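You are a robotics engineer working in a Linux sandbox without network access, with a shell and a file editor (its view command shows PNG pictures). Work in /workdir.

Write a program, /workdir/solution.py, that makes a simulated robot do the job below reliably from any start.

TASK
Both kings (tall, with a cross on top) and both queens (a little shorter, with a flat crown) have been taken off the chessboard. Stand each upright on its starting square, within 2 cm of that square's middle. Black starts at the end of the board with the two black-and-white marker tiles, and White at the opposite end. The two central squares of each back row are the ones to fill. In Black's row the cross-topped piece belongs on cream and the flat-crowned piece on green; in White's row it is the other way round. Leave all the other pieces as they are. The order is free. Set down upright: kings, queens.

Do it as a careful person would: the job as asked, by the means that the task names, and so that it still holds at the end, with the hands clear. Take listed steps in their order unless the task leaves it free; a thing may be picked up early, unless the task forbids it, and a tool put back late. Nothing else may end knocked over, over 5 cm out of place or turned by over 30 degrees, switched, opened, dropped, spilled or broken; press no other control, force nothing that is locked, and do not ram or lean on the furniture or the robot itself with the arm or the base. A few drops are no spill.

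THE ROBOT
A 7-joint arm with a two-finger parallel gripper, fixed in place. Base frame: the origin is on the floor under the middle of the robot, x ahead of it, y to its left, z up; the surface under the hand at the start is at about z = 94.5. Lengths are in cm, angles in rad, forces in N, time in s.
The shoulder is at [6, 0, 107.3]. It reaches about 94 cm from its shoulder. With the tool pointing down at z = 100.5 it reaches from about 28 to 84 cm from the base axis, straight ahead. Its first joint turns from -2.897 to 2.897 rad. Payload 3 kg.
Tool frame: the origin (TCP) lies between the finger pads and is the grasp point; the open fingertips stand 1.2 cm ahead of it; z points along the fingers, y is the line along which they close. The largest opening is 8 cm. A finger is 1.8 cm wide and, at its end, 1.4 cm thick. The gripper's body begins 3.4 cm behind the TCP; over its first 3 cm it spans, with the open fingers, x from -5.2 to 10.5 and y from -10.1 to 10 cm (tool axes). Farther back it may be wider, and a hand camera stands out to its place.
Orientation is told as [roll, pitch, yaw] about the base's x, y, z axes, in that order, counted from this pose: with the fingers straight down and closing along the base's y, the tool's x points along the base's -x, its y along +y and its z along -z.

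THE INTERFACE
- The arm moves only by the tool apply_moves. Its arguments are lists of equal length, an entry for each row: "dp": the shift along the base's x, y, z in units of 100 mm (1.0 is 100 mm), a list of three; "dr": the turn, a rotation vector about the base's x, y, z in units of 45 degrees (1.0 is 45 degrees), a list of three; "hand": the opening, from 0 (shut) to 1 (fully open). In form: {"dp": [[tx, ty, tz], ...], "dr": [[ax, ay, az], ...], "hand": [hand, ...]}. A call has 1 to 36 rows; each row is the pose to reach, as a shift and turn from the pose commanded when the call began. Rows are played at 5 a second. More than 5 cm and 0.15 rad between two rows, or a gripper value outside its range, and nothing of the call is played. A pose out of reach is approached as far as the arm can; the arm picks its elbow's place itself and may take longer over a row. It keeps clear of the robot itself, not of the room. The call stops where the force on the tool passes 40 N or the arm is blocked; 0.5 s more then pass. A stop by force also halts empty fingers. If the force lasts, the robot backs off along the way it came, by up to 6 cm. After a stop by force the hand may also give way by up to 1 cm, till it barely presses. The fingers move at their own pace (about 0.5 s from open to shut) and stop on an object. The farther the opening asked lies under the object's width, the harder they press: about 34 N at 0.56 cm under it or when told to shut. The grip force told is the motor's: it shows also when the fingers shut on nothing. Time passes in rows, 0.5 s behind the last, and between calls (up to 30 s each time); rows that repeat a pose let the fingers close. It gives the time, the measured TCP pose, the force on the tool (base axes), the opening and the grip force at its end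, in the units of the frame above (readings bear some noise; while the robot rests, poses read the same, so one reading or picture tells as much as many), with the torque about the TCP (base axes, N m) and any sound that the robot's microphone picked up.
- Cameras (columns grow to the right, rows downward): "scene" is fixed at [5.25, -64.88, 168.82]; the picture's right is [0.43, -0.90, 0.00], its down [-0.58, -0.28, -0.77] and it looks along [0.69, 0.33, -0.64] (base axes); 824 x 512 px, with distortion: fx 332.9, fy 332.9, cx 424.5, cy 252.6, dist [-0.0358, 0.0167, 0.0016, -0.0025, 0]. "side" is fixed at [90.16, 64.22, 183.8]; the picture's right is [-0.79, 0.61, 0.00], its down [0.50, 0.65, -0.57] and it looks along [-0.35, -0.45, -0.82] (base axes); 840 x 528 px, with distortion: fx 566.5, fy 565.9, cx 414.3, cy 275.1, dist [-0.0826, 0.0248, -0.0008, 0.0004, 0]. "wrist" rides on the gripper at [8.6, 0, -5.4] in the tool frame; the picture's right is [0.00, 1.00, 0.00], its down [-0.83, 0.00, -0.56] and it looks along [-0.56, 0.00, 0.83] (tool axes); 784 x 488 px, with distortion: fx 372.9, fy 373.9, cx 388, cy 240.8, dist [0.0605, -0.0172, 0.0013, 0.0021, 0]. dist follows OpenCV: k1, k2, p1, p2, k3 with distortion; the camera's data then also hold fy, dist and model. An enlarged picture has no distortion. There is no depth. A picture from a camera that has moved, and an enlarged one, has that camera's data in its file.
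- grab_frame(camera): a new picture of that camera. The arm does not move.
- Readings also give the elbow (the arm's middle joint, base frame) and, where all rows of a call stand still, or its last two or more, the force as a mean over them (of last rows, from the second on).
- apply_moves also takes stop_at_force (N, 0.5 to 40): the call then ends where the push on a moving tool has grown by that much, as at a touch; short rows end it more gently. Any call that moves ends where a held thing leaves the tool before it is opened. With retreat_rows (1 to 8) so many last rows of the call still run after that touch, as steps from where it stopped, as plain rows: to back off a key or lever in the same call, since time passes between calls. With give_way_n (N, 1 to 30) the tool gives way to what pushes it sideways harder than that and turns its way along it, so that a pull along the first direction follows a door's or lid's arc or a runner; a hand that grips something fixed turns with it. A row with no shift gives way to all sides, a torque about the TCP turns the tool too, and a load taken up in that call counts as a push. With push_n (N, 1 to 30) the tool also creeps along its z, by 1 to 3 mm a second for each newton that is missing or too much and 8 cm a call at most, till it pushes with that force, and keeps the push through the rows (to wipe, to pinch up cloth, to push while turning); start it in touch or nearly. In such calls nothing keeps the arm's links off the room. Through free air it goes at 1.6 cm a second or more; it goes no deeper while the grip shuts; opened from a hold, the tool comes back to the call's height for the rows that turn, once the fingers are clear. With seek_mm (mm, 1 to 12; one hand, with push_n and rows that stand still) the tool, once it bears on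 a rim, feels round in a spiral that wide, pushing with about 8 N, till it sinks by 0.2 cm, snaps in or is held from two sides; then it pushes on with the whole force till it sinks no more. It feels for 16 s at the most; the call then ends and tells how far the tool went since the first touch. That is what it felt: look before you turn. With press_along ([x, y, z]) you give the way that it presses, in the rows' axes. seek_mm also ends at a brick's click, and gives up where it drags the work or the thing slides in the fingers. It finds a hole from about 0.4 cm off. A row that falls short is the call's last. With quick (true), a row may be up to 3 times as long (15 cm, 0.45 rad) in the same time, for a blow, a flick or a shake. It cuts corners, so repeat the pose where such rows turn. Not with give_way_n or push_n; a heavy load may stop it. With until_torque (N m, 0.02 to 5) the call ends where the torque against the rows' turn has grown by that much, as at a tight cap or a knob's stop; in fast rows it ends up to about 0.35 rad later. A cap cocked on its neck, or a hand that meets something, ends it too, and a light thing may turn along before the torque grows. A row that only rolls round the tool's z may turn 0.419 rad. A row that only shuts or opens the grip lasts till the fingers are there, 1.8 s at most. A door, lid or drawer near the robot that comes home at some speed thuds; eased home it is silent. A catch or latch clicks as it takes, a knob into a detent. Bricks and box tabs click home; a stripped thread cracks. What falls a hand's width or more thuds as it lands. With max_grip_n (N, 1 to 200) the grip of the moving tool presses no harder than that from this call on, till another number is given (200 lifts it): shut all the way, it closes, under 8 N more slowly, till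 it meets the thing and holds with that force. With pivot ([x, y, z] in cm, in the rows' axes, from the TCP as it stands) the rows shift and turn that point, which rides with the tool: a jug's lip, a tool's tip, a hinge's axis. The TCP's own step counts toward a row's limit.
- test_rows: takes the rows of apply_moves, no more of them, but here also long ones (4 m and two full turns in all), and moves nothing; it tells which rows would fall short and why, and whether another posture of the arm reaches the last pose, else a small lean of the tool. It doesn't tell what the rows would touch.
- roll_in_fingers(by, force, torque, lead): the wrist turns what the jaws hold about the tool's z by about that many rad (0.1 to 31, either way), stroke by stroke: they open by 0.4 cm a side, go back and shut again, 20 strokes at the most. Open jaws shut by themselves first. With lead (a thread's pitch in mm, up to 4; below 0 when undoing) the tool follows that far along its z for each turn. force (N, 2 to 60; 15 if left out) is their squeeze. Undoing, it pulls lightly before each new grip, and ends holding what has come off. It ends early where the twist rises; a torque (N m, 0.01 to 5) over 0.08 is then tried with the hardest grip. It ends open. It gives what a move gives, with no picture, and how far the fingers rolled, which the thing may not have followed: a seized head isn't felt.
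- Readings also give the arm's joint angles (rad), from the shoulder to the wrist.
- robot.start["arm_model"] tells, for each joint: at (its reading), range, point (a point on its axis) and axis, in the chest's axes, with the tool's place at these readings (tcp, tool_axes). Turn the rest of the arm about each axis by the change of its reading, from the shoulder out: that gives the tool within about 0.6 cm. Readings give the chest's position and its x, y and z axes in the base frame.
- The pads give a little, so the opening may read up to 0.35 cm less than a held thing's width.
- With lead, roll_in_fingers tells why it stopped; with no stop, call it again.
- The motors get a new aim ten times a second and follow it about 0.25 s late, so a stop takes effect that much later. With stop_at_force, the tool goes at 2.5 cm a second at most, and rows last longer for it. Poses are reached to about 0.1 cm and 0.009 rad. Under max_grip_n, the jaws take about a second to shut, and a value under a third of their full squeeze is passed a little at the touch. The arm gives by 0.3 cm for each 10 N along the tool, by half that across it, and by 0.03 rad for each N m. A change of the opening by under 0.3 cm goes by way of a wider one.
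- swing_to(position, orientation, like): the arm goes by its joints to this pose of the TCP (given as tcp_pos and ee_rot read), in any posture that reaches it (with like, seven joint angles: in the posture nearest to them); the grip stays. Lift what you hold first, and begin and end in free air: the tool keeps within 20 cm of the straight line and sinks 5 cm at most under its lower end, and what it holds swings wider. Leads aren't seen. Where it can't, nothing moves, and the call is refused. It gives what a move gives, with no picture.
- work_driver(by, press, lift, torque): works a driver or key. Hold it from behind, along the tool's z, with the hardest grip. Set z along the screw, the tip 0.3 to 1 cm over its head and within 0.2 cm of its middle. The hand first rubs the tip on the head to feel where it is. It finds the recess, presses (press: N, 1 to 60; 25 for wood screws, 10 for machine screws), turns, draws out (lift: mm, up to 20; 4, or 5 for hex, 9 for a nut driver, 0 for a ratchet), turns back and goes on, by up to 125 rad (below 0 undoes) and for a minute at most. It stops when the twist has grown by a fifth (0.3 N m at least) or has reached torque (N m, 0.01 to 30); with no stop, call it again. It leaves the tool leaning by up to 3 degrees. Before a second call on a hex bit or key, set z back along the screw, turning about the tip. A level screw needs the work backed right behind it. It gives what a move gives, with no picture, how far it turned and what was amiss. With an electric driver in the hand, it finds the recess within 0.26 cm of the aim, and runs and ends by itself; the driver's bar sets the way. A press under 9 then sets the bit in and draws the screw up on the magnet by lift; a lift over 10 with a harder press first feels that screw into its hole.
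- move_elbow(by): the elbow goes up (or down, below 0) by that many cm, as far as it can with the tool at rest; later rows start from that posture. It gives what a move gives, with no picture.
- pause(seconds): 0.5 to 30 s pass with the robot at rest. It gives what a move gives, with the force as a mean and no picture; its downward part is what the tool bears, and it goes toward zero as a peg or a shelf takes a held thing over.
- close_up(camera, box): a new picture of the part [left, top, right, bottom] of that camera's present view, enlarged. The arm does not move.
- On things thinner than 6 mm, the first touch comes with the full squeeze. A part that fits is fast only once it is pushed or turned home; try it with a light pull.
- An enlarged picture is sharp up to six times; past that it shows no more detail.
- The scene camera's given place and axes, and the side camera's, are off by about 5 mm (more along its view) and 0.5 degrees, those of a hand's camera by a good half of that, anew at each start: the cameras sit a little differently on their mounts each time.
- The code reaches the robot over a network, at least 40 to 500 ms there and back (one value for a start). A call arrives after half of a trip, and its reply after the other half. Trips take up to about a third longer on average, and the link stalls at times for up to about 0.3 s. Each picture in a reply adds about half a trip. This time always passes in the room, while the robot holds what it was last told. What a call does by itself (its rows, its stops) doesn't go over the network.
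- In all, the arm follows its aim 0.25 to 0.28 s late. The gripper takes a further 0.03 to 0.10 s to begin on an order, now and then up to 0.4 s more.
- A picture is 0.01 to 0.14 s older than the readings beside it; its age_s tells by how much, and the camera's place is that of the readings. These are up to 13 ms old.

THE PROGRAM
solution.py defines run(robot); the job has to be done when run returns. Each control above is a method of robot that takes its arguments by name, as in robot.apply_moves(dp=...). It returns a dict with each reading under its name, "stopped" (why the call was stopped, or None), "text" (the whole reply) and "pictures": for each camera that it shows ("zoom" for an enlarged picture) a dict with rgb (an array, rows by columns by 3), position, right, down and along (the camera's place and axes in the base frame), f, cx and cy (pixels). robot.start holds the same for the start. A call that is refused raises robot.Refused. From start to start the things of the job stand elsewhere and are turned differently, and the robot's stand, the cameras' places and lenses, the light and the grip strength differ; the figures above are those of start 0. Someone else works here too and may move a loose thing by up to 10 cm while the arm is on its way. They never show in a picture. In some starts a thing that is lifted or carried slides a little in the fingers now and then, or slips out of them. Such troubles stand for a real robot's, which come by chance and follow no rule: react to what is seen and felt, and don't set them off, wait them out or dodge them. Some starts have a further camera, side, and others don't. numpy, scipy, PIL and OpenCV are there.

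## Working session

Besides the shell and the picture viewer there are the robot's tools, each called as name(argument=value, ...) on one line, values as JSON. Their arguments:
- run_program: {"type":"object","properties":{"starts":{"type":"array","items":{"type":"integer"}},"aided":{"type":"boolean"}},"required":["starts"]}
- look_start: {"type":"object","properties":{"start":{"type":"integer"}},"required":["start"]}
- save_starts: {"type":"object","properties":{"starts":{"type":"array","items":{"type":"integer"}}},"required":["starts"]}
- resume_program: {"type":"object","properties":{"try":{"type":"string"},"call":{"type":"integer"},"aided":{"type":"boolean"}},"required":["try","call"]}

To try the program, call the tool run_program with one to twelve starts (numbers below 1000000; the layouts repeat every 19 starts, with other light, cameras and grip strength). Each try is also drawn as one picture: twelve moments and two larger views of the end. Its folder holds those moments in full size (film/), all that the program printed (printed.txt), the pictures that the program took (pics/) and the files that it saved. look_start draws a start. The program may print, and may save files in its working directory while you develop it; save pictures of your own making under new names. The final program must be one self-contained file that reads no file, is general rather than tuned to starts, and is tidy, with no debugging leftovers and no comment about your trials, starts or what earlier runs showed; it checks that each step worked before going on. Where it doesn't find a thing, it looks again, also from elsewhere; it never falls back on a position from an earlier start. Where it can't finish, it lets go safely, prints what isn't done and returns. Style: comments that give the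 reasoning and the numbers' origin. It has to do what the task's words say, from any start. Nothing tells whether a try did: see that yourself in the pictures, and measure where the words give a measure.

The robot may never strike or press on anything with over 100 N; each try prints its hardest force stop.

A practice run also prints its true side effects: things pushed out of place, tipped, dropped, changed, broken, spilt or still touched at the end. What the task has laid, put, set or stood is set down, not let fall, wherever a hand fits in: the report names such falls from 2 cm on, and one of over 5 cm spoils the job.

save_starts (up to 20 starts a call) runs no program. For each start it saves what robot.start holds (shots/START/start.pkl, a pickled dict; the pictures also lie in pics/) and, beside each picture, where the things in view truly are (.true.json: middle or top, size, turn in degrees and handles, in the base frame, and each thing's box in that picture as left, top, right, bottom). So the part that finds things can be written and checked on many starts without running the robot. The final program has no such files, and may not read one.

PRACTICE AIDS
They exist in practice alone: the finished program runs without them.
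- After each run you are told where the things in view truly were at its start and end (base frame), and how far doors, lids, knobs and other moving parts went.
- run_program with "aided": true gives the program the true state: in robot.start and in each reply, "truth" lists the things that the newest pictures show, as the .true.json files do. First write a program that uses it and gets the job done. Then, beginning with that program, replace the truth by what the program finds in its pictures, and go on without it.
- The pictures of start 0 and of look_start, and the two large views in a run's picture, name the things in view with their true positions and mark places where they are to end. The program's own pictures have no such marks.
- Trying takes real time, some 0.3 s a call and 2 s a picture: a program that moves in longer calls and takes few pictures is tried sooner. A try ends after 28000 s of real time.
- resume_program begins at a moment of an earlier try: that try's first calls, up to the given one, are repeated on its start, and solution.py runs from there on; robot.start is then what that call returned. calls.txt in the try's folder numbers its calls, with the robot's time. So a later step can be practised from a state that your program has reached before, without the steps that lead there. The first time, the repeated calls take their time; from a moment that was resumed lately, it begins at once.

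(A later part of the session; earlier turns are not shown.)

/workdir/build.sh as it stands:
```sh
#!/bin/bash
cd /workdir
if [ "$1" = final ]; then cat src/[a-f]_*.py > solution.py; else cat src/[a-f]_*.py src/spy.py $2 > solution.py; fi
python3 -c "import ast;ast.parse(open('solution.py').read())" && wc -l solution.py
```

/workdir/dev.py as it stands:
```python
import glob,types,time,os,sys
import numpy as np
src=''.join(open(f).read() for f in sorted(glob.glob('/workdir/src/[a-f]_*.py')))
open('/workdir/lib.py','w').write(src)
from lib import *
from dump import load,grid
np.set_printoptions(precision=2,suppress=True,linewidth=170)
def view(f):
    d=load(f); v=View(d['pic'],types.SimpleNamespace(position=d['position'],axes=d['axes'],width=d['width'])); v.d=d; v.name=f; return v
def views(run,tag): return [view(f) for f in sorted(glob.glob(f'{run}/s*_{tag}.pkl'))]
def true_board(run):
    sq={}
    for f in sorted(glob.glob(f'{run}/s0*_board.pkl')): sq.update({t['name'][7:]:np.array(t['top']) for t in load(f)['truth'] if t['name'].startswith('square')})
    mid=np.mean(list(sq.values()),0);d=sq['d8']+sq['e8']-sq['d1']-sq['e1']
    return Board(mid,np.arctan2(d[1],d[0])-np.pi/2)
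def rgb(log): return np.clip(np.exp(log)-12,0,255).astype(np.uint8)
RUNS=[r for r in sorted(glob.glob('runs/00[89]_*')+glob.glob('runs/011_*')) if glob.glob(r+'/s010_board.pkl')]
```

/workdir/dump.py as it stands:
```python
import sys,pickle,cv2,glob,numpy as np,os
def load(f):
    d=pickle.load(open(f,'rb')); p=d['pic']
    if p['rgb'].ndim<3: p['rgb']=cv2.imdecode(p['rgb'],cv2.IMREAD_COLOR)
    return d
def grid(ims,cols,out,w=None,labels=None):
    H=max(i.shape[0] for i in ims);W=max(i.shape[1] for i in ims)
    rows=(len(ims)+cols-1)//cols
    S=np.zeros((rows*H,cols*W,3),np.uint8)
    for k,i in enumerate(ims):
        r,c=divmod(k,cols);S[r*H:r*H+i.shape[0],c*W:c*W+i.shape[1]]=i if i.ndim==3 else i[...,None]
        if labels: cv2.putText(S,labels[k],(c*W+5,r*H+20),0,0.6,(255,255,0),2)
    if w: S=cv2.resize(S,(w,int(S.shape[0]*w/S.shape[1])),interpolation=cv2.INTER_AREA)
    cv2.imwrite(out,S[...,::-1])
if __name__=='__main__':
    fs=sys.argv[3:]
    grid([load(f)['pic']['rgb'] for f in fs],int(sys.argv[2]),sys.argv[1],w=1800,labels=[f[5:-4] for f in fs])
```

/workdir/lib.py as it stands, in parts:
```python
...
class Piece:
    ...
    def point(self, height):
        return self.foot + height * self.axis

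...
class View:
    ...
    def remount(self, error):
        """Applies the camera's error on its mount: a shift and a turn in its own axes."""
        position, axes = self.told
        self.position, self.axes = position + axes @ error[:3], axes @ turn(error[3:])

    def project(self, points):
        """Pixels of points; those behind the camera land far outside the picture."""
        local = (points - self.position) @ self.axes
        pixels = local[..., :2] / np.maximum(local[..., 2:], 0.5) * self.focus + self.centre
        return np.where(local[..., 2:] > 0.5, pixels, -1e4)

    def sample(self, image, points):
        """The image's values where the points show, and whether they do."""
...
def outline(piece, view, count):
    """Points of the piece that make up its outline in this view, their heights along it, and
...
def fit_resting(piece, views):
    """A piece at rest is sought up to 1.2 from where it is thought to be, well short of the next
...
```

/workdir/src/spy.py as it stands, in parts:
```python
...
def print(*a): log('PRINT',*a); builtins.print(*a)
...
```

View /tmp/m.png

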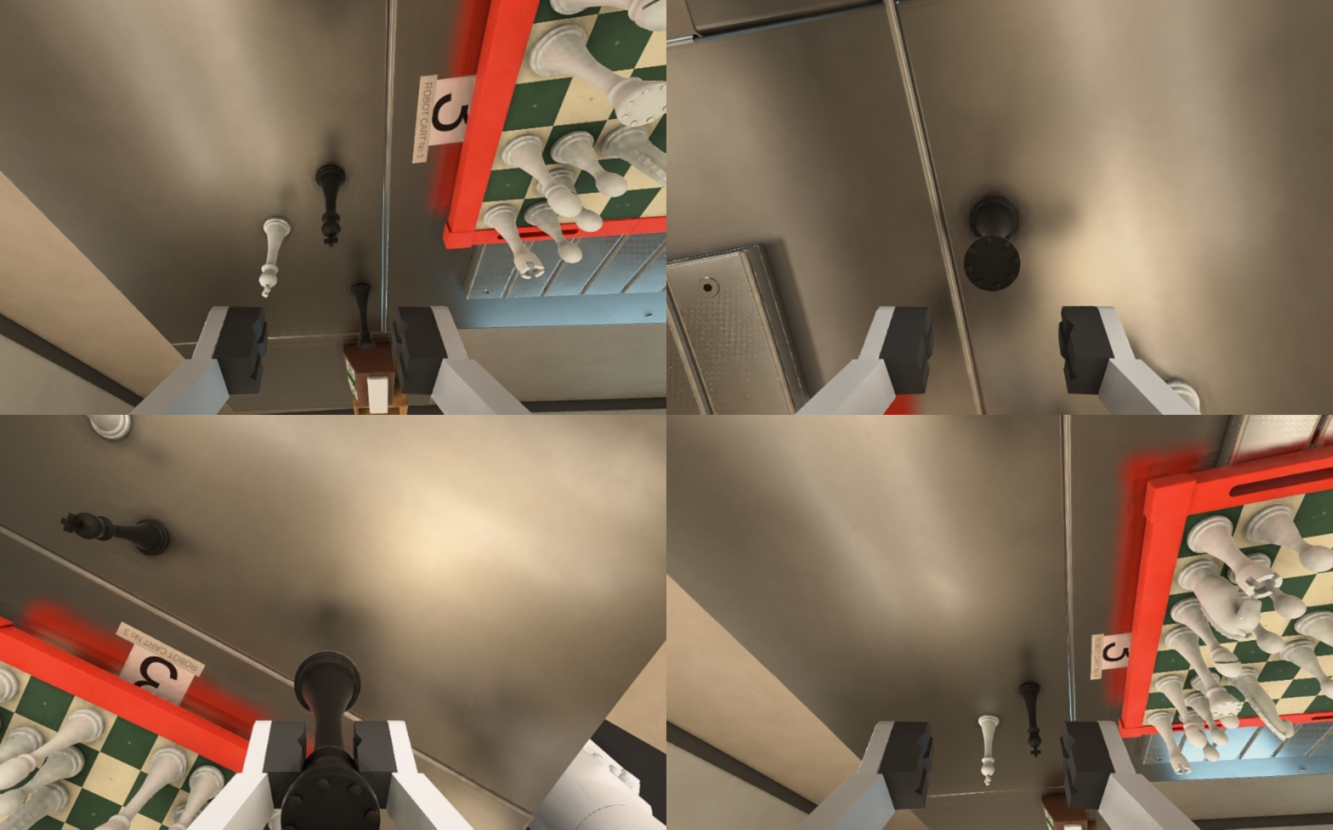

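View /workdir/runs/049_start163336/film.png

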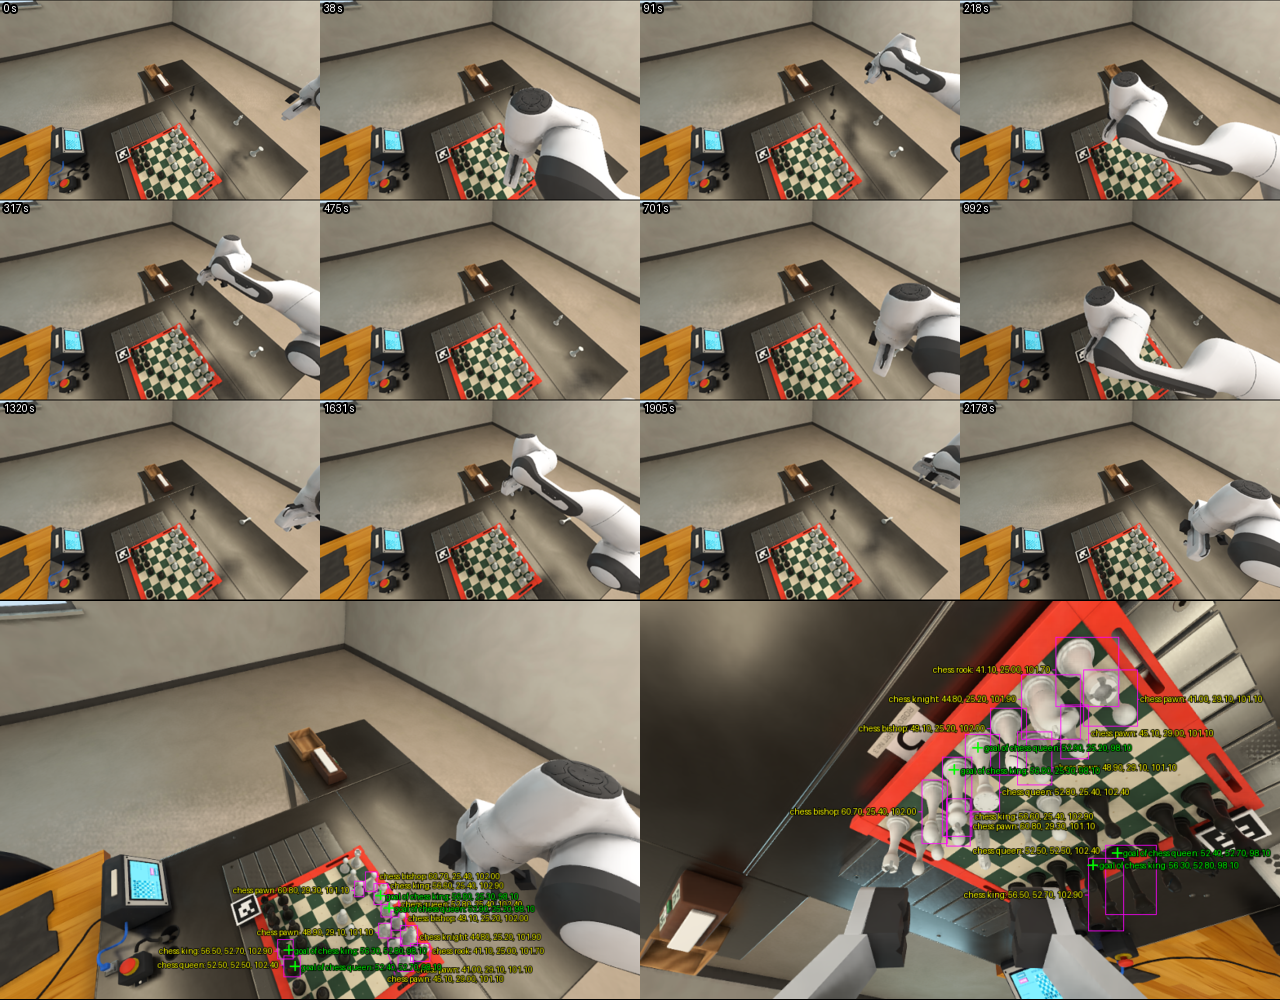

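```bash
cd /workdir && python3 - <<'E'
import itertools
L=[l.split() for l in open('runs/049_start163336/calls.txt')]
m={'apply_moves':'M','swing_to':'S','grab_frame':'G'}
out=[]
for k,g in itertools.groupby(L,key=lambda l:l[3]=='apply_moves'):
    g=list(g)
    out.append(f"[{g[0][0]}@{float(g[0][1]):.0f}s "+(('M'*len(g)) if k else f"{sum(l[3]=='grab_frame' for l in g)}G")+"]")
print(' '.join(out))
E
cat src/spy.py | head -80
```

```text
[1@1s M] [2@3s 144G] [331@1068s M] [332@1068s 1G] [333@1071s MMMM] [337@1085s 1G] [338@1090s MMMM] [342@1099s 3G] [349@1110s M] [350@1110s 1G] [351@1113s MMMM] [355@1123s 115G] [601@1866s M] [602@1866s 1G] [603@1870s MMMMM] [608@1883s 10G] [631@1953s M] [632@1953s 1G] [633@1956s MMM] [636@1964s 1G] [640@1969s MMMMM] [645@1987s 4G] [655@2002s M] [656@2002s 1G] [657@2005s MMMM] [661@2018s 1G] [662@2020s MMMMM] [667@2034s 5G] [681@2058s M] [682@2058s 1G] [683@2061s MMMMMM] [689@2080s 3G] [698@2095s M] [699@2095s 1G] [700@2098s MMMM] [704@2112s 1G] [705@2113s MMMMM] [710@2128s 2G] [715@2135s M] [716@2135s 1G] [717@2138s MMMM] [721@2152s 1G] [722@2157s MMMM] [726@2168s 5G]


# ======== development harness (not part of the final program) ========
import pickle, time, builtins
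_log=open('log.txt','w')
def log(*a): _log.write(' '.join(map(str,a))+'\n'); _log.flush()
def print(*a): log('PRINT',*a); builtins.print(*a)
def r1(x): return np.round(np.asarray(x,float),1).tolist()
KEYS=('time','tcp_pos','ee_rot','wrist_force','torque','gripper_width','finger_force','joint angles','elbow','chest position','chest axes','mean force',"joints allow a turn about the tool's z of")
class Spy:
    def __init__(s,robot): s.r=robot; s.start=robot.start; s.Refused=robot.Refused; s.truth=robot.start.get('truth',[]); s.last=robot.start; s.n=0; s.prev=None; s.pic=None
    def royals(s): return [t for t in s.truth if t['name'] in('chess king','chess queen')]
    def __getattr__(s,name):
        def call(**kw):
            try: r=getattr(s.r,name)(**kw)
            except s.Refused as e: log('REFUSED',name,kw,'from',s.last['joint angles'],s.last['tcp_pos'],e); raise
            s.n+=1
            if 'truth' in r: s.truth=r['truth']
            if name=='grab_frame': s.pic=r['pictures']['wrist']
            if 'tcp_pos' in r:
                s.last=r
                extra=[l for l in r['text'].split('\n') if l.split(':')[0] not in KEYS and not l.startswith(('hardest press','stops so far')) and 'changed by as much' not in l]
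                if extra: log('     !',s.n,name,r['time'],r['tcp_pos'],'w',r['gripper_width'],extra)
            R=s.royals()
            if len(R)==4:
                if s.prev:
                    for a,b in zip(s.prev,R):
                        d=np.subtract(b['centre'],a['centre'])
                        near=min(np.linalg.norm(np.subtract(b['centre'],s.last['tcp_pos'])),np.linalg.norm(np.subtract(a['centre'],s.tcp)))
                        if np.linalg.norm(d)>0.5 and (near>6 or b['tilt']>20): log('   MOVED',s.n,name,s.last['time'],b['name'],a['centre'],'->',b['centre'],'tilt',b['tilt'],'tcp',s.tcp,s.last['tcp_pos'])
                s.prev=R; s.tcp=s.last['tcp_pos']
            return r
        return call
def r2(x): return np.round(np.asarray(x,float),2).tolist()
_carry=Arm.carry
def carry(s,p,a):
    t=s.robot.last['time']; _carry(s,p,a); log('  carried',f"{s.robot.last['time']-t:.1f}s",'off',r2(s.position-p),'dq',r2(s.joints-solve_arm(p,a)[0][0]))
Arm.carry=carry
class DevJob(Job):
    shots=0; tag='x'
    def true(s,point):
        R=s.robot.royals()
        if not R: return ''
        t=min(R,key=lambda t:np.linalg.norm(np.array(t['centre'])-point))
        return f"[true {t['name'][6:]} d={r1(np.array(t['centre'])-point)} tilt {t['tilt']}]"
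    def desc(s,p): return f"{p.name} {r1(p.foot)} {'' if p.standing else 'lying '+str(r1(p.axis))} s={p.score:.2f} "+s.true(p.point(4.85 if p.kind=='king' else 4.3))
    def at(s): return f"#{s.robot.n} t={s.robot.last['time']}"
    def picture(s):
        v=super().picture(); p=dict(s.robot.pic); p['rgb']=cv2.imencode('.jpg',p['rgb'],[cv2.IMWRITE_JPEG_QUALITY,97])[1]; a=s.arm
        pickle.dump(dict(pic=p,truth=s.robot.truth,position=a.position,axes=a.axes,width=a.width,joints=a.joints,mount=s.mount,board=s.board and vars(s.board)),open(f's{s.shots:03d}_{s.tag}.pkl','wb')); s.shots+=1
        return v
    def survey(s): s.tag='survey'; log('survey',s.at()); r=super().survey(); s.tag='board'; return r
    def find_board(s):
        r=super().find_board(); log('board',r1(s.board.middle),r1(np.degrees(s.board.yaw)),len(s.board.empty),s.at()); return r
    def find_pieces(s,v): s.tag='local'; return super().find_pieces(v)
    def examine(s,g):
        s.tag='examine'; old=dict(s.pieces); n=s.shots; super().examine(g)
        log(f'  examine s{n}',r1(g.foot),'' if g.standing else 'lying',f'{g.score:.2f} ->',*[s.desc(p) for k,p in s.pieces.items() if old.get(k) is not p])
    def confirm(s,p):
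        s.tag='confirm'; n=s.shots; ok=super().confirm(p)
        log(f'  confirm s{n} x{s.shots-n}',s.desc(s.pieces[p.name]) if ok else 'LOST '+s.desc(p)); return ok
    def plan(s):
        t=time.process_time(); r=super().plan()
        if r: log('PLAN',r[0].name,r1(reach(r[0].foot)),'->' if r[3] else 'HOP',r1(r[1].foot),r1(reach(r[1].foot)),r1(r[2].grip),r1([r[2].worth,(r[3] or r[2]).worth]),f'{time.process_time()-t:.1f}s',s.at())
        else: log('PLAN none',s.at())
        return r
    def take(s,p,w):
        s.tag='near'; super().take(p,w); log('  taken w',s.arm.width,s.true(s.arm.position+s.arm.axes@(s.held.point(4.85 if p.kind=='king' else 4.3))),s.at())
    def put(s,t,w): s.tag='hover'; super().put(t,w); log('  put',s.true(t+4.5*UP),s.at())
    def hop(s,t): super().hop(t); log('  hopped',s.true(t+4.5*UP),s.at())
    def release(s):
        log('  release at',s.way and r1(s.arm.position-s.way.path[3]),'w',s.arm.width,'F',s.robot.last['wrist_force'],s.true(s.arm.position-2.5*UP),'dq',s.way and r2(s.arm.joints-solve_arm(s.way.path[3],s.way.axes[3])[0][0]),'q4',s.arm.joints[3]); super().release()
def run(robot):
    job=DevJob(Spy(robot)); job.work(); log('END',job.at(),job.shots)
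```

```bash
cd /workdir && ./build.sh dev
```

```text
1601 solution.py
```

run_program(starts=[163336,96070], aided=true)

```text
start 163336: the program ran to its end; ended at 1238 s after 430 calls; force stops 0; side effects: none; picture: runs/050_start163336/film.png
truly, at the start (base frame, cm): chess king middle [92.3, -3.0, 99.3], turned 64.0 degrees; square e8 top [56.3, 52.8, 98.1], turned 1.0 degrees; chess queen middle [74.0, 10.0, 98.8], turned 0.0 degrees; square d8 top [52.4, 52.7, 98.1], turned 1.0 degrees; chess king middle [56.6, -13.4, 99.3], turned 61.0 degrees; square e1 top [56.8, 25.3, 98.1], turned 1.0 degrees; chess queen middle [37.8, -6.1, 98.8], turned -177.0 degrees; square d1 top [52.9, 25.2, 98.1], turned 1.0 degrees; top drawer middle [49.2, -13.6, 80.8], slid to 0.0 (shut 0.0, open 30.0)
truly, at the end (base frame, cm): chess king middle [92.3, -3.0, 99.3], turned 64.0 degrees; square e8 top [56.3, 52.8, 98.1], turned 1.0 degrees; chess queen middle [52.6, 52.4, 102.4], turned 117.0 degrees; square d8 top [52.4, 52.7, 98.1], turned 1.0 degrees; chess king middle [56.8, 25.5, 102.9], turned 23.0 degrees; square e1 top [56.8, 25.3, 98.1], turned 1.0 degrees; chess queen middle [52.8, 25.4, 102.4], turned 148.0 degrees; square d1 top [52.9, 25.2, 98.1], turned 1.0 degrees; chess pawn middle [48.7, 41.0, 101.1], turned -27.0 degrees; chess pawn middle [44.9, 48.6, 101.1], turned -156.0 degrees; chess knight middle [44.8, 52.4, 101.9], turned -50.0 degrees; chess pawn middle [40.7, 48.5, 101.1], turned -16.0 degrees; chess pawn middle [52.6, 44.9, 101.1], turned -158.0 degrees; chess bishop middle [48.5, 52.7, 102.0], turned -37.0 degrees; chess rook middle [40.5, 52.5, 101.7], turned 90.0 degrees; chess pawn middle [52.8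, 37.1, 101.1], turned -26.0 degrees
truly, parts that move: top drawer slides from 0 (shut) to 300 (open) mm: 0 at the start, 0 to 0 on the way, 0 at the end; clock start key slides from 0 (shut) to 2 (open) mm: -0 at the start, -0 to -0 on the way, -0 at the end; clock lever turns from -4 (shut) to 4 (open) degrees: -3.5 at the start, -3.5 to -3.5 on the way, -3.5 at the end; clock reset key slides from 0 (shut) to 2 (open) mm: -0 at the start, -0 to -0 on the way, -0 at the end; pendant start key slides from 0 (shut) to 1 (open) mm: -0 at the start, -0 to -0 on the way, -0 at the end
Not done: the black king wasn't set down on its square.

start 96070: the program ran to its end; ended at 384 s after 185 calls; force stops 0; side effects: none; picture: runs/050_start96070/film.png
truly, at the start (base frame, cm): chess king middle [85.8, -2.9, 99.3], turned 93.0 degrees; square e8 top [61.5, 37.8, 98.1], turned 1.0 degrees; chess queen middle [91.5, -3.8, 98.8], turned -90.0 degrees; square d8 top [57.6, 37.7, 98.1], turned 1.0 degrees; chess king middle [82.0, -10.2, 99.3], turned 141.0 degrees; square e1 top [62.0, 10.3, 98.1], turned 1.0 degrees; chess queen middle [55.0, -5.0, 98.8], turned 0.0 degrees; square d1 top [58.1, 10.2, 98.1], turned 1.0 degrees; chess knight middle [50.0, 10.2, 101.9], turned 150.0 degrees; chess pawn middle [50.3, 14.0, 101.1], turned -176.0 degrees; chess pawn middle [54.1, 14.1, 101.1], turned -2.0 degrees; chess bishop middle [54.3, 10.2, 102.0], turned -179.0 degrees; chess pawn middle [58.0, 22.1, 101.1], turned -26.0 degrees; chess pawn middle [53.9, 26.0, 101.1], turned -27.0 degrees; chess pawn middle [46.2, 14.1, 101.1], turned -74.0 degrees; chess rook middle [46.3, 10.0, 101.7], turned -118.0 degrees
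truly, at the end (base frame, cm): chess king middle [61.5, 37.4, 102.9], turned -122.0 degrees; square e8 top [61.5, 37.8, 98.1], turned 1.0 degrees; chess queen middle [57.7, 37.4, 102.4], turned -2.0 degrees; square d8 top [57.6, 37.7, 98.1], turned 1.0 degrees; chess king middle [62.0, 10.6, 102.9], turned 101.0 degrees; square e1 top [62.0, 10.3, 98.1], turned 1.0 degrees; chess queen middle [58.1, 10.4, 102.4], turned -55.0 degrees; square d1 top [58.1, 10.2, 98.1], turned 1.0 degrees; chess knight middle [50.0, 37.4, 101.9], turned -50.0 degrees; chess pawn middle [50.1, 33.6, 101.1], turned -156.0 degrees; chess bishop middle [53.7, 37.7, 102.0], turned -37.0 degrees; chess pawn middle [53.9, 26.0, 101.1], turned -27.0 degrees; chess pawn middle [57.8, 29.9, 101.1], turned -158.0 degrees; chess pawn middle [45.9, 33.5, 101.1], turned -16.0 degrees; chess rook middle [45.7, 37.5, 101.7], turned 90.0 degrees; chess pawn middle [61.5, 33.7, 101.1], turned -87.0 degrees
truly, parts that move: clock start key slides from 0 (shut) to 2 (open) mm: -0 at the start, -0 to -0 on the way, -0 at the end; clock lever turns from -4 (shut) to 4 (open) degrees: -3.5 at the start, -3.5 to -3.5 on the way, -3.5 at the end; clock reset key slides from 0 (shut) to 2 (open) mm: -0 at the start, -0 to -0 on the way, -0 at the end
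```

```bash
cd /workdir && cut -c1-170 runs/050_start163336/log.txt | grep -v -E "examine.*-> *$" | head -70; echo; grep -c examine runs/050_start163336/log.txt; grep -E "PLAN|PRINT|MOVED|!" runs/050_start96070/log.txt | cut -c1-170
```

```text
survey #1 t=1.2
board [54.5, 38.9, 98.1] 1.0 34 #31 t=48.0
  examine s15 [37.9, -6.3, 94.5]  0.78 -> white queen [37.8, -6.1, 94.5]  s=0.89 [true queen d=[-0.0, 0.0, 0.0] tilt 0]
  examine s17 [56.2, -13.8, 94.5]  0.77 -> white king [56.6, -13.4, 94.5]  s=0.86 [true king d=[-0.0, 0.0, -0.0] tilt 0]
  examine s19 [74.2, 9.6, 94.5]  0.62 -> black queen [74.0, 10.1, 94.5]  s=0.71 [true queen d=[-0.0, -0.1, 0.0] tilt 0]
REFUSED swing_to {'position': [-7.608457077623038, 23.175758665842494, 117.96956468696261], 'orientation': [9.967960679091448e-09, -0.13962634580672195, 0.367629609669595
REFUSED swing_to {'position': [-7.608457077623038, 23.175758665842494, 117.96956468696261], 'orientation': [9.967960679091448e-09, -0.13962634580672195, 0.367629609669595
REFUSED swing_to {'position': [-4.584771301121996, 28.301783041266567, 120.06155216075766], 'orientation': [-0.014743590877590806, -0.10623041288646329, 0.394676674370165
survey #101 t=293.8
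REFUSED swing_to {'position': [-0.4685203454499227, 23.467190090468584, 119.67527835195604], 'orientation': [0.0, 0.03490656139247328, 1.8397583964117616], 'like': [1.839
REFUSED swing_to {'position': [0.7491248827685788, 36.40031020157044, 126.22792685622468], 'orientation': [0.07205805648091035, -0.05566957771723491, 1.9235022987765287],
REFUSED swing_to {'position': [0.7491248827685788, 36.40031020157044, 126.22792685622468], 'orientation': [0.07205805648091035, -0.05566957771723491, 1.9235022987765287],
  examine s60 [18.2, 89.0, 96.1] lying 0.43 -> black king [17.6, 89.5, 96.1] lying [-1.0, 0.2, -0.1] s=0.57 [true queen d=[24.9, -96.7, 3.1] tilt 0]
survey #166 t=470.4
REFUSED swing_to {'position': [-2.588534368582449, 17.59880106895833, 124.9603627575589], 'orientation': [0.16811272489909723, 0.0101767085120823, -2.9833778252007264], '
REFUSED swing_to {'position': [-2.588534368582449, 17.59880106895833, 124.9603627575589], 'orientation': [0.16811272489909723, 0.0101767085120823, -2.9833778252007264], '
REFUSED swing_to {'position': [-2.588534368582449, 17.59880106895833, 124.9603627575589], 'orientation': [0.16811272489909723, 0.0101767085120823, -2.9833778252007264], '
survey #268 t=815.7
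REFUSED swing_to {'position': [-8.100597091278994, 22.93590364162788, 117.96956449586912], 'orientation': [1.5945804732186986e-08, -0.13962635278368118, 0.696764376535773
REFUSED swing_to {'position': [-2.6287556182039493, 30.735935508935736, 121.57090570377382], 'orientation': [-0.014556581285757986, -0.06590894021405913, 0.72165164937283
REFUSED swing_to {'position': [-2.6287556182039493, 30.735935508935736, 121.57090570377382], 'orientation': [-0.014556581285757986, -0.06590894021405913, 0.72165164937283
PLAN white queen 32.4 -> [52.8, 25.4, 98.1] 53.3 [6.8, 0.0] [1.6, 1.5] 7.2s #348 t=1076.3
  taken w 1.42 [true queen d=[-0.1, -0.0, 0.0] tilt 0] #354 t=1097.3
  carried 7.8s off [0.06, 0.04, 0.04] dq [-0.55, -0.01, 0.53, -0.01, 0.05, 0.01, -0.04]
  release at [0.1, -0.0, -0.0] w 1.42 F [-0.3, 0.0, -0.3] [true queen d=[-0.2, 0.0, 0.0] tilt 0] dq [-0.53, 0.0, 0.53, -0.0, 0.01, 0.0, -0.01] q4 2.149
  put [true queen d=[-0.0, 0.0, -0.2] tilt 0] #361 t=1121.0
  confirm s150 x1 white queen [52.9, 25.4, 98.1]  s=0.89 [true queen d=[-0.1, -0.0, 0.0] tilt 0]
  confirm s151 x1 white king [56.7, -13.4, 94.5]  s=0.86 [true king d=[-0.1, 0.0, -0.0] tilt 0]
  confirm s152 x1 black queen [74.0, 10.1, 94.5]  s=0.71 [true queen d=[-0.0, -0.1, 0.0] tilt 0]
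  confirm s153 x1 black king [17.3, 90.6, 96.1] lying [-1.0, 0.1, -0.1] s=0.57 [true queen d=[40.3, -65.7, 6.7] tilt 0]
PLAN white king 52.5 -> [56.7, 25.4, 98.1] 56.8 [6.7, 0.0] [1.6, 1.5] 2.2s #370 t=1133.0
  taken w 1.67 [true king d=[-0.0, -0.1, 0.1] tilt 0] #376 t=1148.4
  carried 7.8s off [-0.06, -0.05, 0.01] dq [-0.33, -0.0, 0.33, 0.0, -0.01, 0.0, 0.0]
  release at [0.1, 0.1, 0.5] w 1.69 F [-0.1, -0.2, 1.4] [true king d=[-0.1, -0.0, 0.3] tilt 1] dq [-0.32, 0.0, 0.33, -0.01, -0.04, 0.01, 0.02] q4 2.016
  put [true king d=[0.1, 0.1, 0.3] tilt 0] #384 t=1171.5
  confirm s156 x1 white king [56.9, 25.5, 98.1]  s=0.86 [true king d=[-0.1, 0.0, -0.0] tilt 0]
  confirm s157 x1 black queen [74.0, 10.1, 94.5]  s=0.71 [true queen d=[-0.0, -0.1, 0.0] tilt 0]
  confirm s158 x1 black king [17.3, 90.4, 96.1] lying [-1.0, 0.1, -0.1] s=0.57 [true queen d=[40.3, -65.5, 6.7] tilt 0]
PLAN black queen 68.8 -> [52.3, 52.4, 98.1] 70.0 [6.8, 0.0] [1.6, 1.5] 1.7s #391 t=1180.3
  taken w 1.41 [true queen d=[0.0, -0.1, 0.0] tilt 0] #399 t=1196.9
  carried 8.0s off [0.05, -0.05, 0.05] dq [-0.3, 0.04, 0.46, -0.01, -0.23, 0.02, 0.11]
  release at [0.1, -0.0, -0.0] w 1.4 F [1.1, -0.2, 0.4] [true queen d=[0.0, 0.0, 0.1] tilt 0] dq [-0.35, 0.05, 0.46, -0.01, -0.24, 0.02, 0.13] q4 1.414
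  put [true queen d=[0.3, -0.0, -0.2] tilt 0] #406 t=1221.0
  confirm s161 x1 black queen [52.6, 52.4, 98.1]  s=0.84 [true queen d=[-0.0, 0.0, 0.0] tilt 0]
  confirm s162 x1 black king [17.3, 90.1, 96.1] lying [-1.0, 0.2, -0.1] s=0.57 [true queen d=[40.1, -38.5, 6.7] tilt 0]
PLAN none #411 t=1228.4
  confirm s163 x1 white queen [52.9, 25.4, 98.1]  s=0.89 [true queen d=[-0.1, -0.0, 0.0] tilt 0]
  confirm s164 x1 white king [56.8, 25.5, 98.1]  s=0.86 [true king d=[-0.0, 0.0, -0.0] tilt 0]
  confirm s165 x1 black queen [52.6, 52.4, 98.1]  s=0.85 [true queen d=[-0.0, 0.0, 0.0] tilt 0]
PRINT Not done: the black king wasn't set down on its square.
END #418 t=1237.9 166

79
PLAN white queen 49.3 -> [58.1, 10.4, 98.1] 53.1 [6.8, 0.0] [1.6, 1.5] 5.1s #50 t=85.8
PLAN black king 79.6 HOP [69.7, -6.4, 94.5] 64.0 [6.7, 20.0] [1.3, 1.3] 2.2s #72 t=136.3
PLAN white king 76.7 HOP [76.7, -13.6, 94.5] 72.0 [6.7, -10.0] [1.5, 1.5] 2.4s #88 t=173.1
PLAN black queen 85.6 -> [52.9, -10.1, 94.5] 48.0 [6.8, 25.0] [1.3, 1.3] 3.4s #104 t=204.7
PLAN black queen 48.1 -> [57.6, 37.4, 98.1] 63.7 [6.8, 0.0] [1.6, 1.5] 2.4s #126 t=252.8
PLAN black king 63.9 -> [61.5, 37.5, 98.1] 67.0 [6.7, 0.0] [1.6, 0.4] 1.8s #145 t=297.5
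PLAN white king 72.0 -> [62.0, 10.4, 98.1] 56.9 [6.7, 0.0] [1.6, 1.4] 1.0s #162 t=339.0
PLAN none #177 t=376.1
```

```bash
cd /workdir && ls *.py | tr '\n' ' '; ls runs/050_start163336 | head -20 | tr '\n' ' '; grep -l "pickle.load" t*.py | tail -3; wc -l lib.py; ls runs | tr '\n' ' ' | cut -c1-1500; du -sh runs; df -h /workdir | tail -1
```

```text
base.py dev.py dump.py ed1.py ed10.py ed11.py ed12.py ed13.py ed14.py ed15.py ed16.py ed17.py ed18.py ed2.py ed3.py ed4.py ed5.py ed6.py ed7.py ed8.py ed9.py edit.py exp1.py fallen.py kin.py layouts.py lib.py overlay.py prof.py sheet.py slides.py solution.py summ.py t1.py t10.py t11.py t12.py t13.py t14.py t15.py t16.py t17.py t18.py t19.py t2.py t20.py t21.py t22.py t23.py t24.py t25.py t26.py t27.py t28.py t29.py t3.py t30.py t31.py t32.py t33.py t34.py t35.py t36.py t4.py t5.py t6.py t7.py t8.py t9.py t_sag.py unused.py calls.txt film film.png log.txt pics printed.txt s000_survey.pkl s001_survey.pkl s002_survey.pkl s003_survey.pkl s004_survey.pkl s005_survey.pkl s006_survey.pkl s007_survey.pkl s008_survey.pkl s009_survey.pkl s010_survey.pkl s011_survey.pkl s012_board.pkl s013_board.pkl t28.py
t29.py
t4.py
1527 lib.py
002_start0 003_start0 004_start0 005_start0 007_start0 008_start13 008_start2 008_start7 009_start1 009_start10 009_start11 009_start12 009_start13 009_start15 009_start3 009_start4 009_start5 009_start6 009_start8 009_start9 010_start5 011_start10 011_start4 011_start7 011_start9 012_start13 012_start7 013_start20 013_start21 013_start23 013_start28 013_start29 013_start34 014_start20 015_start20 016_start38 016_start41 016_start43 017_start20 017_start34 018_start20 019_start1 020_start1 021_start20 022_start20 023_start2 024_start3 025_start20 026_start11 026_start12 026_start20 026_start34 026_start6 026_start8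 027_start10 027_start34 027_start7 027_start9 028_start14 028_start15 028_start16 028_start17 028_start18 028_start5 029_start14 029_start16 029_start17 029_start5 030_start1 030_start10 030_start16 030_start3 031_start304 031_start305 031_start306 031_start307 031_start308 031_start309 031_start310 031_start311 031_start312 031_start313 032_start310 033_start6 034_start310 035_start2 036_start314 036_start315 036_start316 036_start317 036_start318 036_start319 036_start320 036_start321 036_start322 036_start608 037_start1901 037_start1902 037_start1904 037_start1905 037_start1907 037_start1908 037_start1911 037_start1913 037_start1915 037_start1918 038_start1905 038_start3 039_start0 039_start11 039_start15 039_start4 040_start1902 041_start1905 042_start1905 043_start14 043_start2 043_start5 043_start9 044_start2014 044_start2015 044_start2016 044_start2017 044_s
5.8G	runs
/dev/vda        252G  7.4G   74G  10% /
```

```bash
cd /workdir && grep -E "examine" runs/050_start163336/log.txt | cut -c1-60 | head -32; cat t13.py | head -30
```

```text
  examine s15 [37.9, -6.3, 94.5]  0.78 -> white queen [37.8,
  examine s17 [56.2, -13.8, 94.5]  0.77 -> white king [56.6,
  examine s19 [74.2, 9.6, 94.5]  0.62 -> black queen [74.0, 
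  examine s21 [91.9, -3.3, 94.5]  0.57 ->
  examine s23 [3.1, 27.3, 94.5]  0.36 ->
  examine s23 [10.3, 66.0, 94.5]  0.32 ->
  examine s24 [14.2, 16.8, 94.5]  0.30 ->
  examine s25 [88.2, 56.2, 96.1] lying 0.40 ->
  examine s25 [88.2, 32.1, 96.1] lying 0.40 ->
  examine s27 [73.4, 47.2, 96.1] lying 0.40 ->
  examine s29 [88.2, 27.3, 96.1] lying 0.40 ->
  examine s31 [88.4, 51.2, 96.1] lying 0.40 ->
  examine s31 [76.6, 57.9, 96.1] lying 0.40 ->
  examine s31 [3.0, 65.2, 96.1] lying 0.39 ->
  examine s32 [74.3, 52.3, 96.1] lying 0.39 ->
  examine s34 [86.9, 52.0, 96.1] lying 0.41 ->
  examine s34 [73.8, 39.8, 96.1] lying 0.39 ->
  examine s36 [73.1, 47.0, 96.1] lying 0.39 ->
  examine s38 [86.8, 55.4, 96.1] lying 0.39 ->
  examine s38 [87.0, 30.2, 96.1] lying 0.39 ->
  examine s40 [87.0, 37.4, 96.1] lying 0.39 ->
  examine s41 [86.7, 47.0, 96.1] lying 0.38 ->
  examine s43 [73.7, 35.2, 96.1] lying 0.38 ->
  examine s56 [91.6, -3.3, 94.5]  0.54 ->
  examine s58 [20.8, 96.0, 94.5]  0.40 ->
  examine s60 [-2.6, 31.2, 94.5]  0.33 ->
  examine s60 [21.0, 93.8, 96.1] lying 0.45 ->
  examine s60 [17.0, 94.6, 96.1] lying 0.44 ->
  examine s60 [18.2, 89.0, 96.1] lying 0.43 -> black king [1
  examine s62 [16.2, 92.8, 96.1] lying 0.43 ->
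  examine s62 [4.7, 91.3, 96.1] lying 0.43 ->
  examine s62 [4.8, 91.4, 96.1] lying 0.41 ->
from layouts import *
ROWS='xxx..x.x xxx..xxx .....xx. ...xx... ..x..... ...x.... xx..xxxx xxx..xxx'.split()
EMPTY=frozenset((f,r) for r in range(8) for f in range(8) if ROWS[r][f]=='.')
def setup(n):
    T,sq,b=layout(n); b.empty=EMPTY
    P=[t for t in T if t['name'] in('chess king','chess queen')]
    names=[('black','king'),('black','queen'),('white','king'),('white','queen')]
    assert [t['name'][6:] for t in P]==[k for c,k in names]
    return b,[Piece(c,k,np.array([*t['centre'][:2],94.5])) for (c,k),t in zip(names,P)]
class Flat:
    edges=None
    def sample(s,im,p): return np.zeros(p.shape[:-1]+(2,)),np.ones(p.shape[:-1],bool)
if __name__=='__main__':
  for n in map(int,sys.argv[1:]):
    b,pieces=setup(n); stands=[p.foot for p in pieces]; t0=time.time(); out=[]
    tg={p:Ways(replace(p,foot=b.home(p)),b,tips=TIPS) for p in pieces}
    for it in range(9):
        todo=[p for p in pieces if np.linalg.norm(p.foot-b.home(p))>1]
        if not todo: break
        src={p:Ways(p,b) for p in todo}
        p=choose_order(src,tg,pieces,b)[0]; others=[o for o in pieces if o is not p]
        plan=choose_transfer(p,src[p].best(others),tg[p].best(others),others,[],b,*free_spots(p,others,b,stands,[Flat()]))
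        if not plan: out.append('NO PLAN '+p.name); break
        g,take,put=plan; t=g.foot
        out.append(f"{p.colour[0]}{p.kind[0].upper()} {reach(p.foot):.0f}>{reach(t):.0f}{'' if t[2]>96 else 's' if put else 'hop%.0f'%np.linalg.norm(t-p.foot)} h{take.grip[0]} l{take.grip[1]:.0f}{' T%.0f,%.0f,x%.0f'%tuple(np.degrees(np.r_[np.arccos(-put.axes[[1,3],2,2]),np.arcsin(put.axes[1,2,0])])) if put and take.grip[1]==0 and put.axes[1,2,2]>-0.9999 else ''} {take.worth:.1f}/{(put or take).worth:.1f}")
        p.foot=t
    print(n,f'{time.time()-t0:.0f}s',' | '.join(out))
```

```bash
cd /workdir && cp bak/final_048.py lib.py && grep -n "^def \|^class " dev.py base.py | head -20; grep -E "examine.*\[9[12]\.[0-9], -[23]" runs/050_start163336/log.txt | cut -c1-80
```

```text
dev.py:8:def view(f):
dev.py:10:def views(run,tag): return [view(f) for f in sorted(glob.glob(f'{run}/s*_{tag}.pkl'))]
dev.py:11:def true_board(run):
dev.py:16:def rgb(log): return np.clip(np.exp(log)-12,0,255).astype(np.uint8)
base.py:4:def pose(r): return np.array(r['tcp_pos'],float), Rot.from_euler('xyz',r['ee_rot']).as_matrix()@R0
base.py:5:def rpy(R): return Rot.from_matrix(R@R0).as_euler('xyz').tolist()
base.py:6:def ori(az,tilt,roll):
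base.py:10:def short(r):
base.py:12:class A:
  examine s21 [91.9, -3.3, 94.5]  0.57 ->
  examine s56 [91.6, -3.3, 94.5]  0.54 ->
  examine s85 [91.6, -3.3, 94.5]  0.57 ->
  examine s130 [91.6, -3.3, 94.5]  0.44 ->
```

```bash
cd /workdir && cat dev.py; cat > t37.py <<'E'
from dev import *
run='runs/050_start163336'
tiles=[]
for n in (21,22,56,57,85,86):
    v=view(glob.glob(f'{run}/s{n:03d}_*.pkl')[0])
    p=Piece('black','king',np.array([92.3,-3.0,94.5]))
    f=fit_resting(p,[v])
    c=v.project(p.point(4.8)).astype(int)
    im=np.pad(rgb(v.log),((100,100),(100,100),(0,0)))[c[1]+100-80:c[1]+100+80,c[0]+100-80:c[0]+100+80]
    print(n,np.round(v.position,1),round(f.score,2),np.round(f.foot,1),'levels',np.percentile(im.mean(-1),[2,25,50,75,98]).round())
    e=np.pad(np.linalg.norm(v.edges,axis=-1),100)[c[1]+100-80:c[1]+100+80,c[0]+100-80:c[0]+100+80]
    tiles.append(np.vstack([np.clip(im*3.0,0,255).astype(np.uint8),np.dstack([e*255]*3).astype(np.uint8)]))
cv2.imwrite('/tmp/m.png',cv2.resize(np.hstack(tiles)[...,::-1],None,fx=1.5,fy=1.5))
E
python3 t37.py
```

```text
import glob,types,time,os,sys
import numpy as np
src=''.join(open(f).read() for f in sorted(glob.glob('/workdir/src/[a-f]_*.py')))
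open('/workdir/lib.py','w').write(src)
from lib import *
from dump import load,grid
np.set_printoptions(precision=2,suppress=True,linewidth=170)
def view(f):
    d=load(f); v=View(d['pic'],types.SimpleNamespace(position=d['position'],axes=d['axes'],width=d['width'])); v.d=d; v.name=f; return v
def views(run,tag): return [view(f) for f in sorted(glob.glob(f'{run}/s*_{tag}.pkl'))]
def true_board(run):
    sq={}
    for f in sorted(glob.glob(f'{run}/s0*_board.pkl')): sq.update({t['name'][7:]:np.array(t['top']) for t in load(f)['truth'] if t['name'].startswith('square')})
    mid=np.mean(list(sq.values()),0);d=sq['d8']+sq['e8']-sq['d1']-sq['e1']
    return Board(mid,np.arctan2(d[1],d[0])-np.pi/2)
def rgb(log): return np.clip(np.exp(log)-12,0,255).astype(np.uint8)
RUNS=[r for r in sorted(glob.glob('runs/00[89]_*')+glob.glob('runs/011_*')) if glob.glob(r+'/s010_board.pkl')]
21 [ 71.1  -2.4 122.1] 0.4 [91.6 -2.9 94.5] levels [21. 32. 34. 38. 84.]
22 [ 69.4 -20.4 121.3] 0.48 [91.7 -3.4 94.5] levels [18. 33. 39. 48. 98.]
56 [ 70.8  -2.5 122.1] 0.5 [91.7 -2.9 94.5] levels [24. 44. 46. 51. 93.]
57 [ 69.2 -20.5 121.2] 0.5 [91.6 -3.5 94.5] levels [ 20.  37.  44.  55. 121.]
85 [ 70.8  -2.5 122.2] 0.47 [91.7 -2.9 94.5] levels [22. 41. 43. 46. 90.]
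86 [ 67.2 -35.5 120.7] 0.65 [91.9 -3.4 94.5] levels [ 29.  61.  72. 110. 235.]
```

View /tmp/m.png

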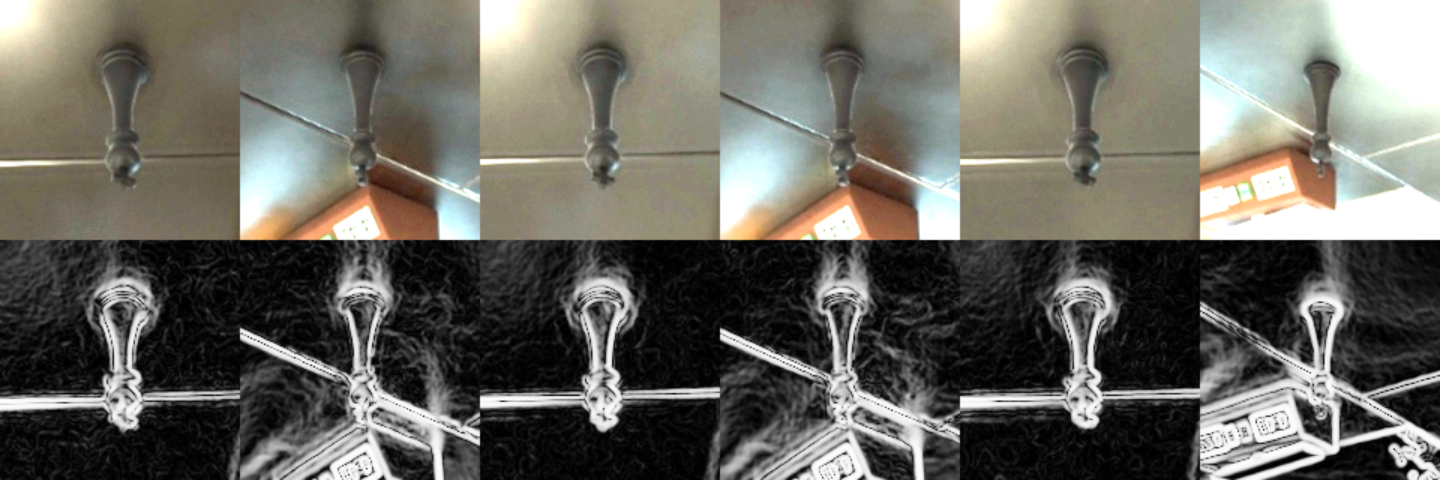

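```bash
cd /workdir && cat > t38.py <<'E'
from dev import *
run='runs/050_start163336'
tiles=[]
for n in (21,22,56):
    v=view(glob.glob(f'{run}/s{n:03d}_*.pkl')[0]); v.remount(v.d['mount'])
    p=Piece('black','king',np.array([92.3,-3.0,94.5]))
    f=fit_resting(p,[v])
    c=v.project(p.point(4.8)).astype(int)
    R=60;K=4
    crop=lambda a:a[c[1]-R:c[1]+R,c[0]-R:c[0]+R]
    print(n,round(f.score,2),np.round(f.foot,1),v.d['board']['middle'])
    im=cv2.resize(np.clip(crop(rgb(v.log))*3.0,0,255).astype(np.uint8),None,fx=K,fy=K,interpolation=cv2.INTER_CUBIC)
    e=cv2.resize(np.dstack([crop(np.linalg.norm(v.edges,axis=-1))*255]*3).astype(np.uint8),None,fx=K,fy=K)
    pts,h,ac=outline(f,v,80); ed,seen=v.sample(v.edges,pts[None]); sc=(ed[0]*ac).sum(-1)
    for q,s in zip((v.project(pts)-c+R+0.5)*K,sc):
        for a in (im,e): cv2.circle(a,tuple(q.astype(int).tolist()),2,(0,255,0) if s>0.5 else (255,255,0) if s>0.1 else (255,0,0),-1)
    tiles.append(np.vstack([im,e]))
cv2.imwrite('/tmp/m.png',np.hstack(tiles)[...,::-1])
E
python3 t38.py
```

```text
21 0.42 [91.8 -3.  94.5] [54.54 38.93 98.06]
22 0.48 [91.8 -3.4 94.5] [54.54 38.93 98.06]
56 0.52 [91.8 -3.  94.5] [54.54 38.93 98.06]
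```

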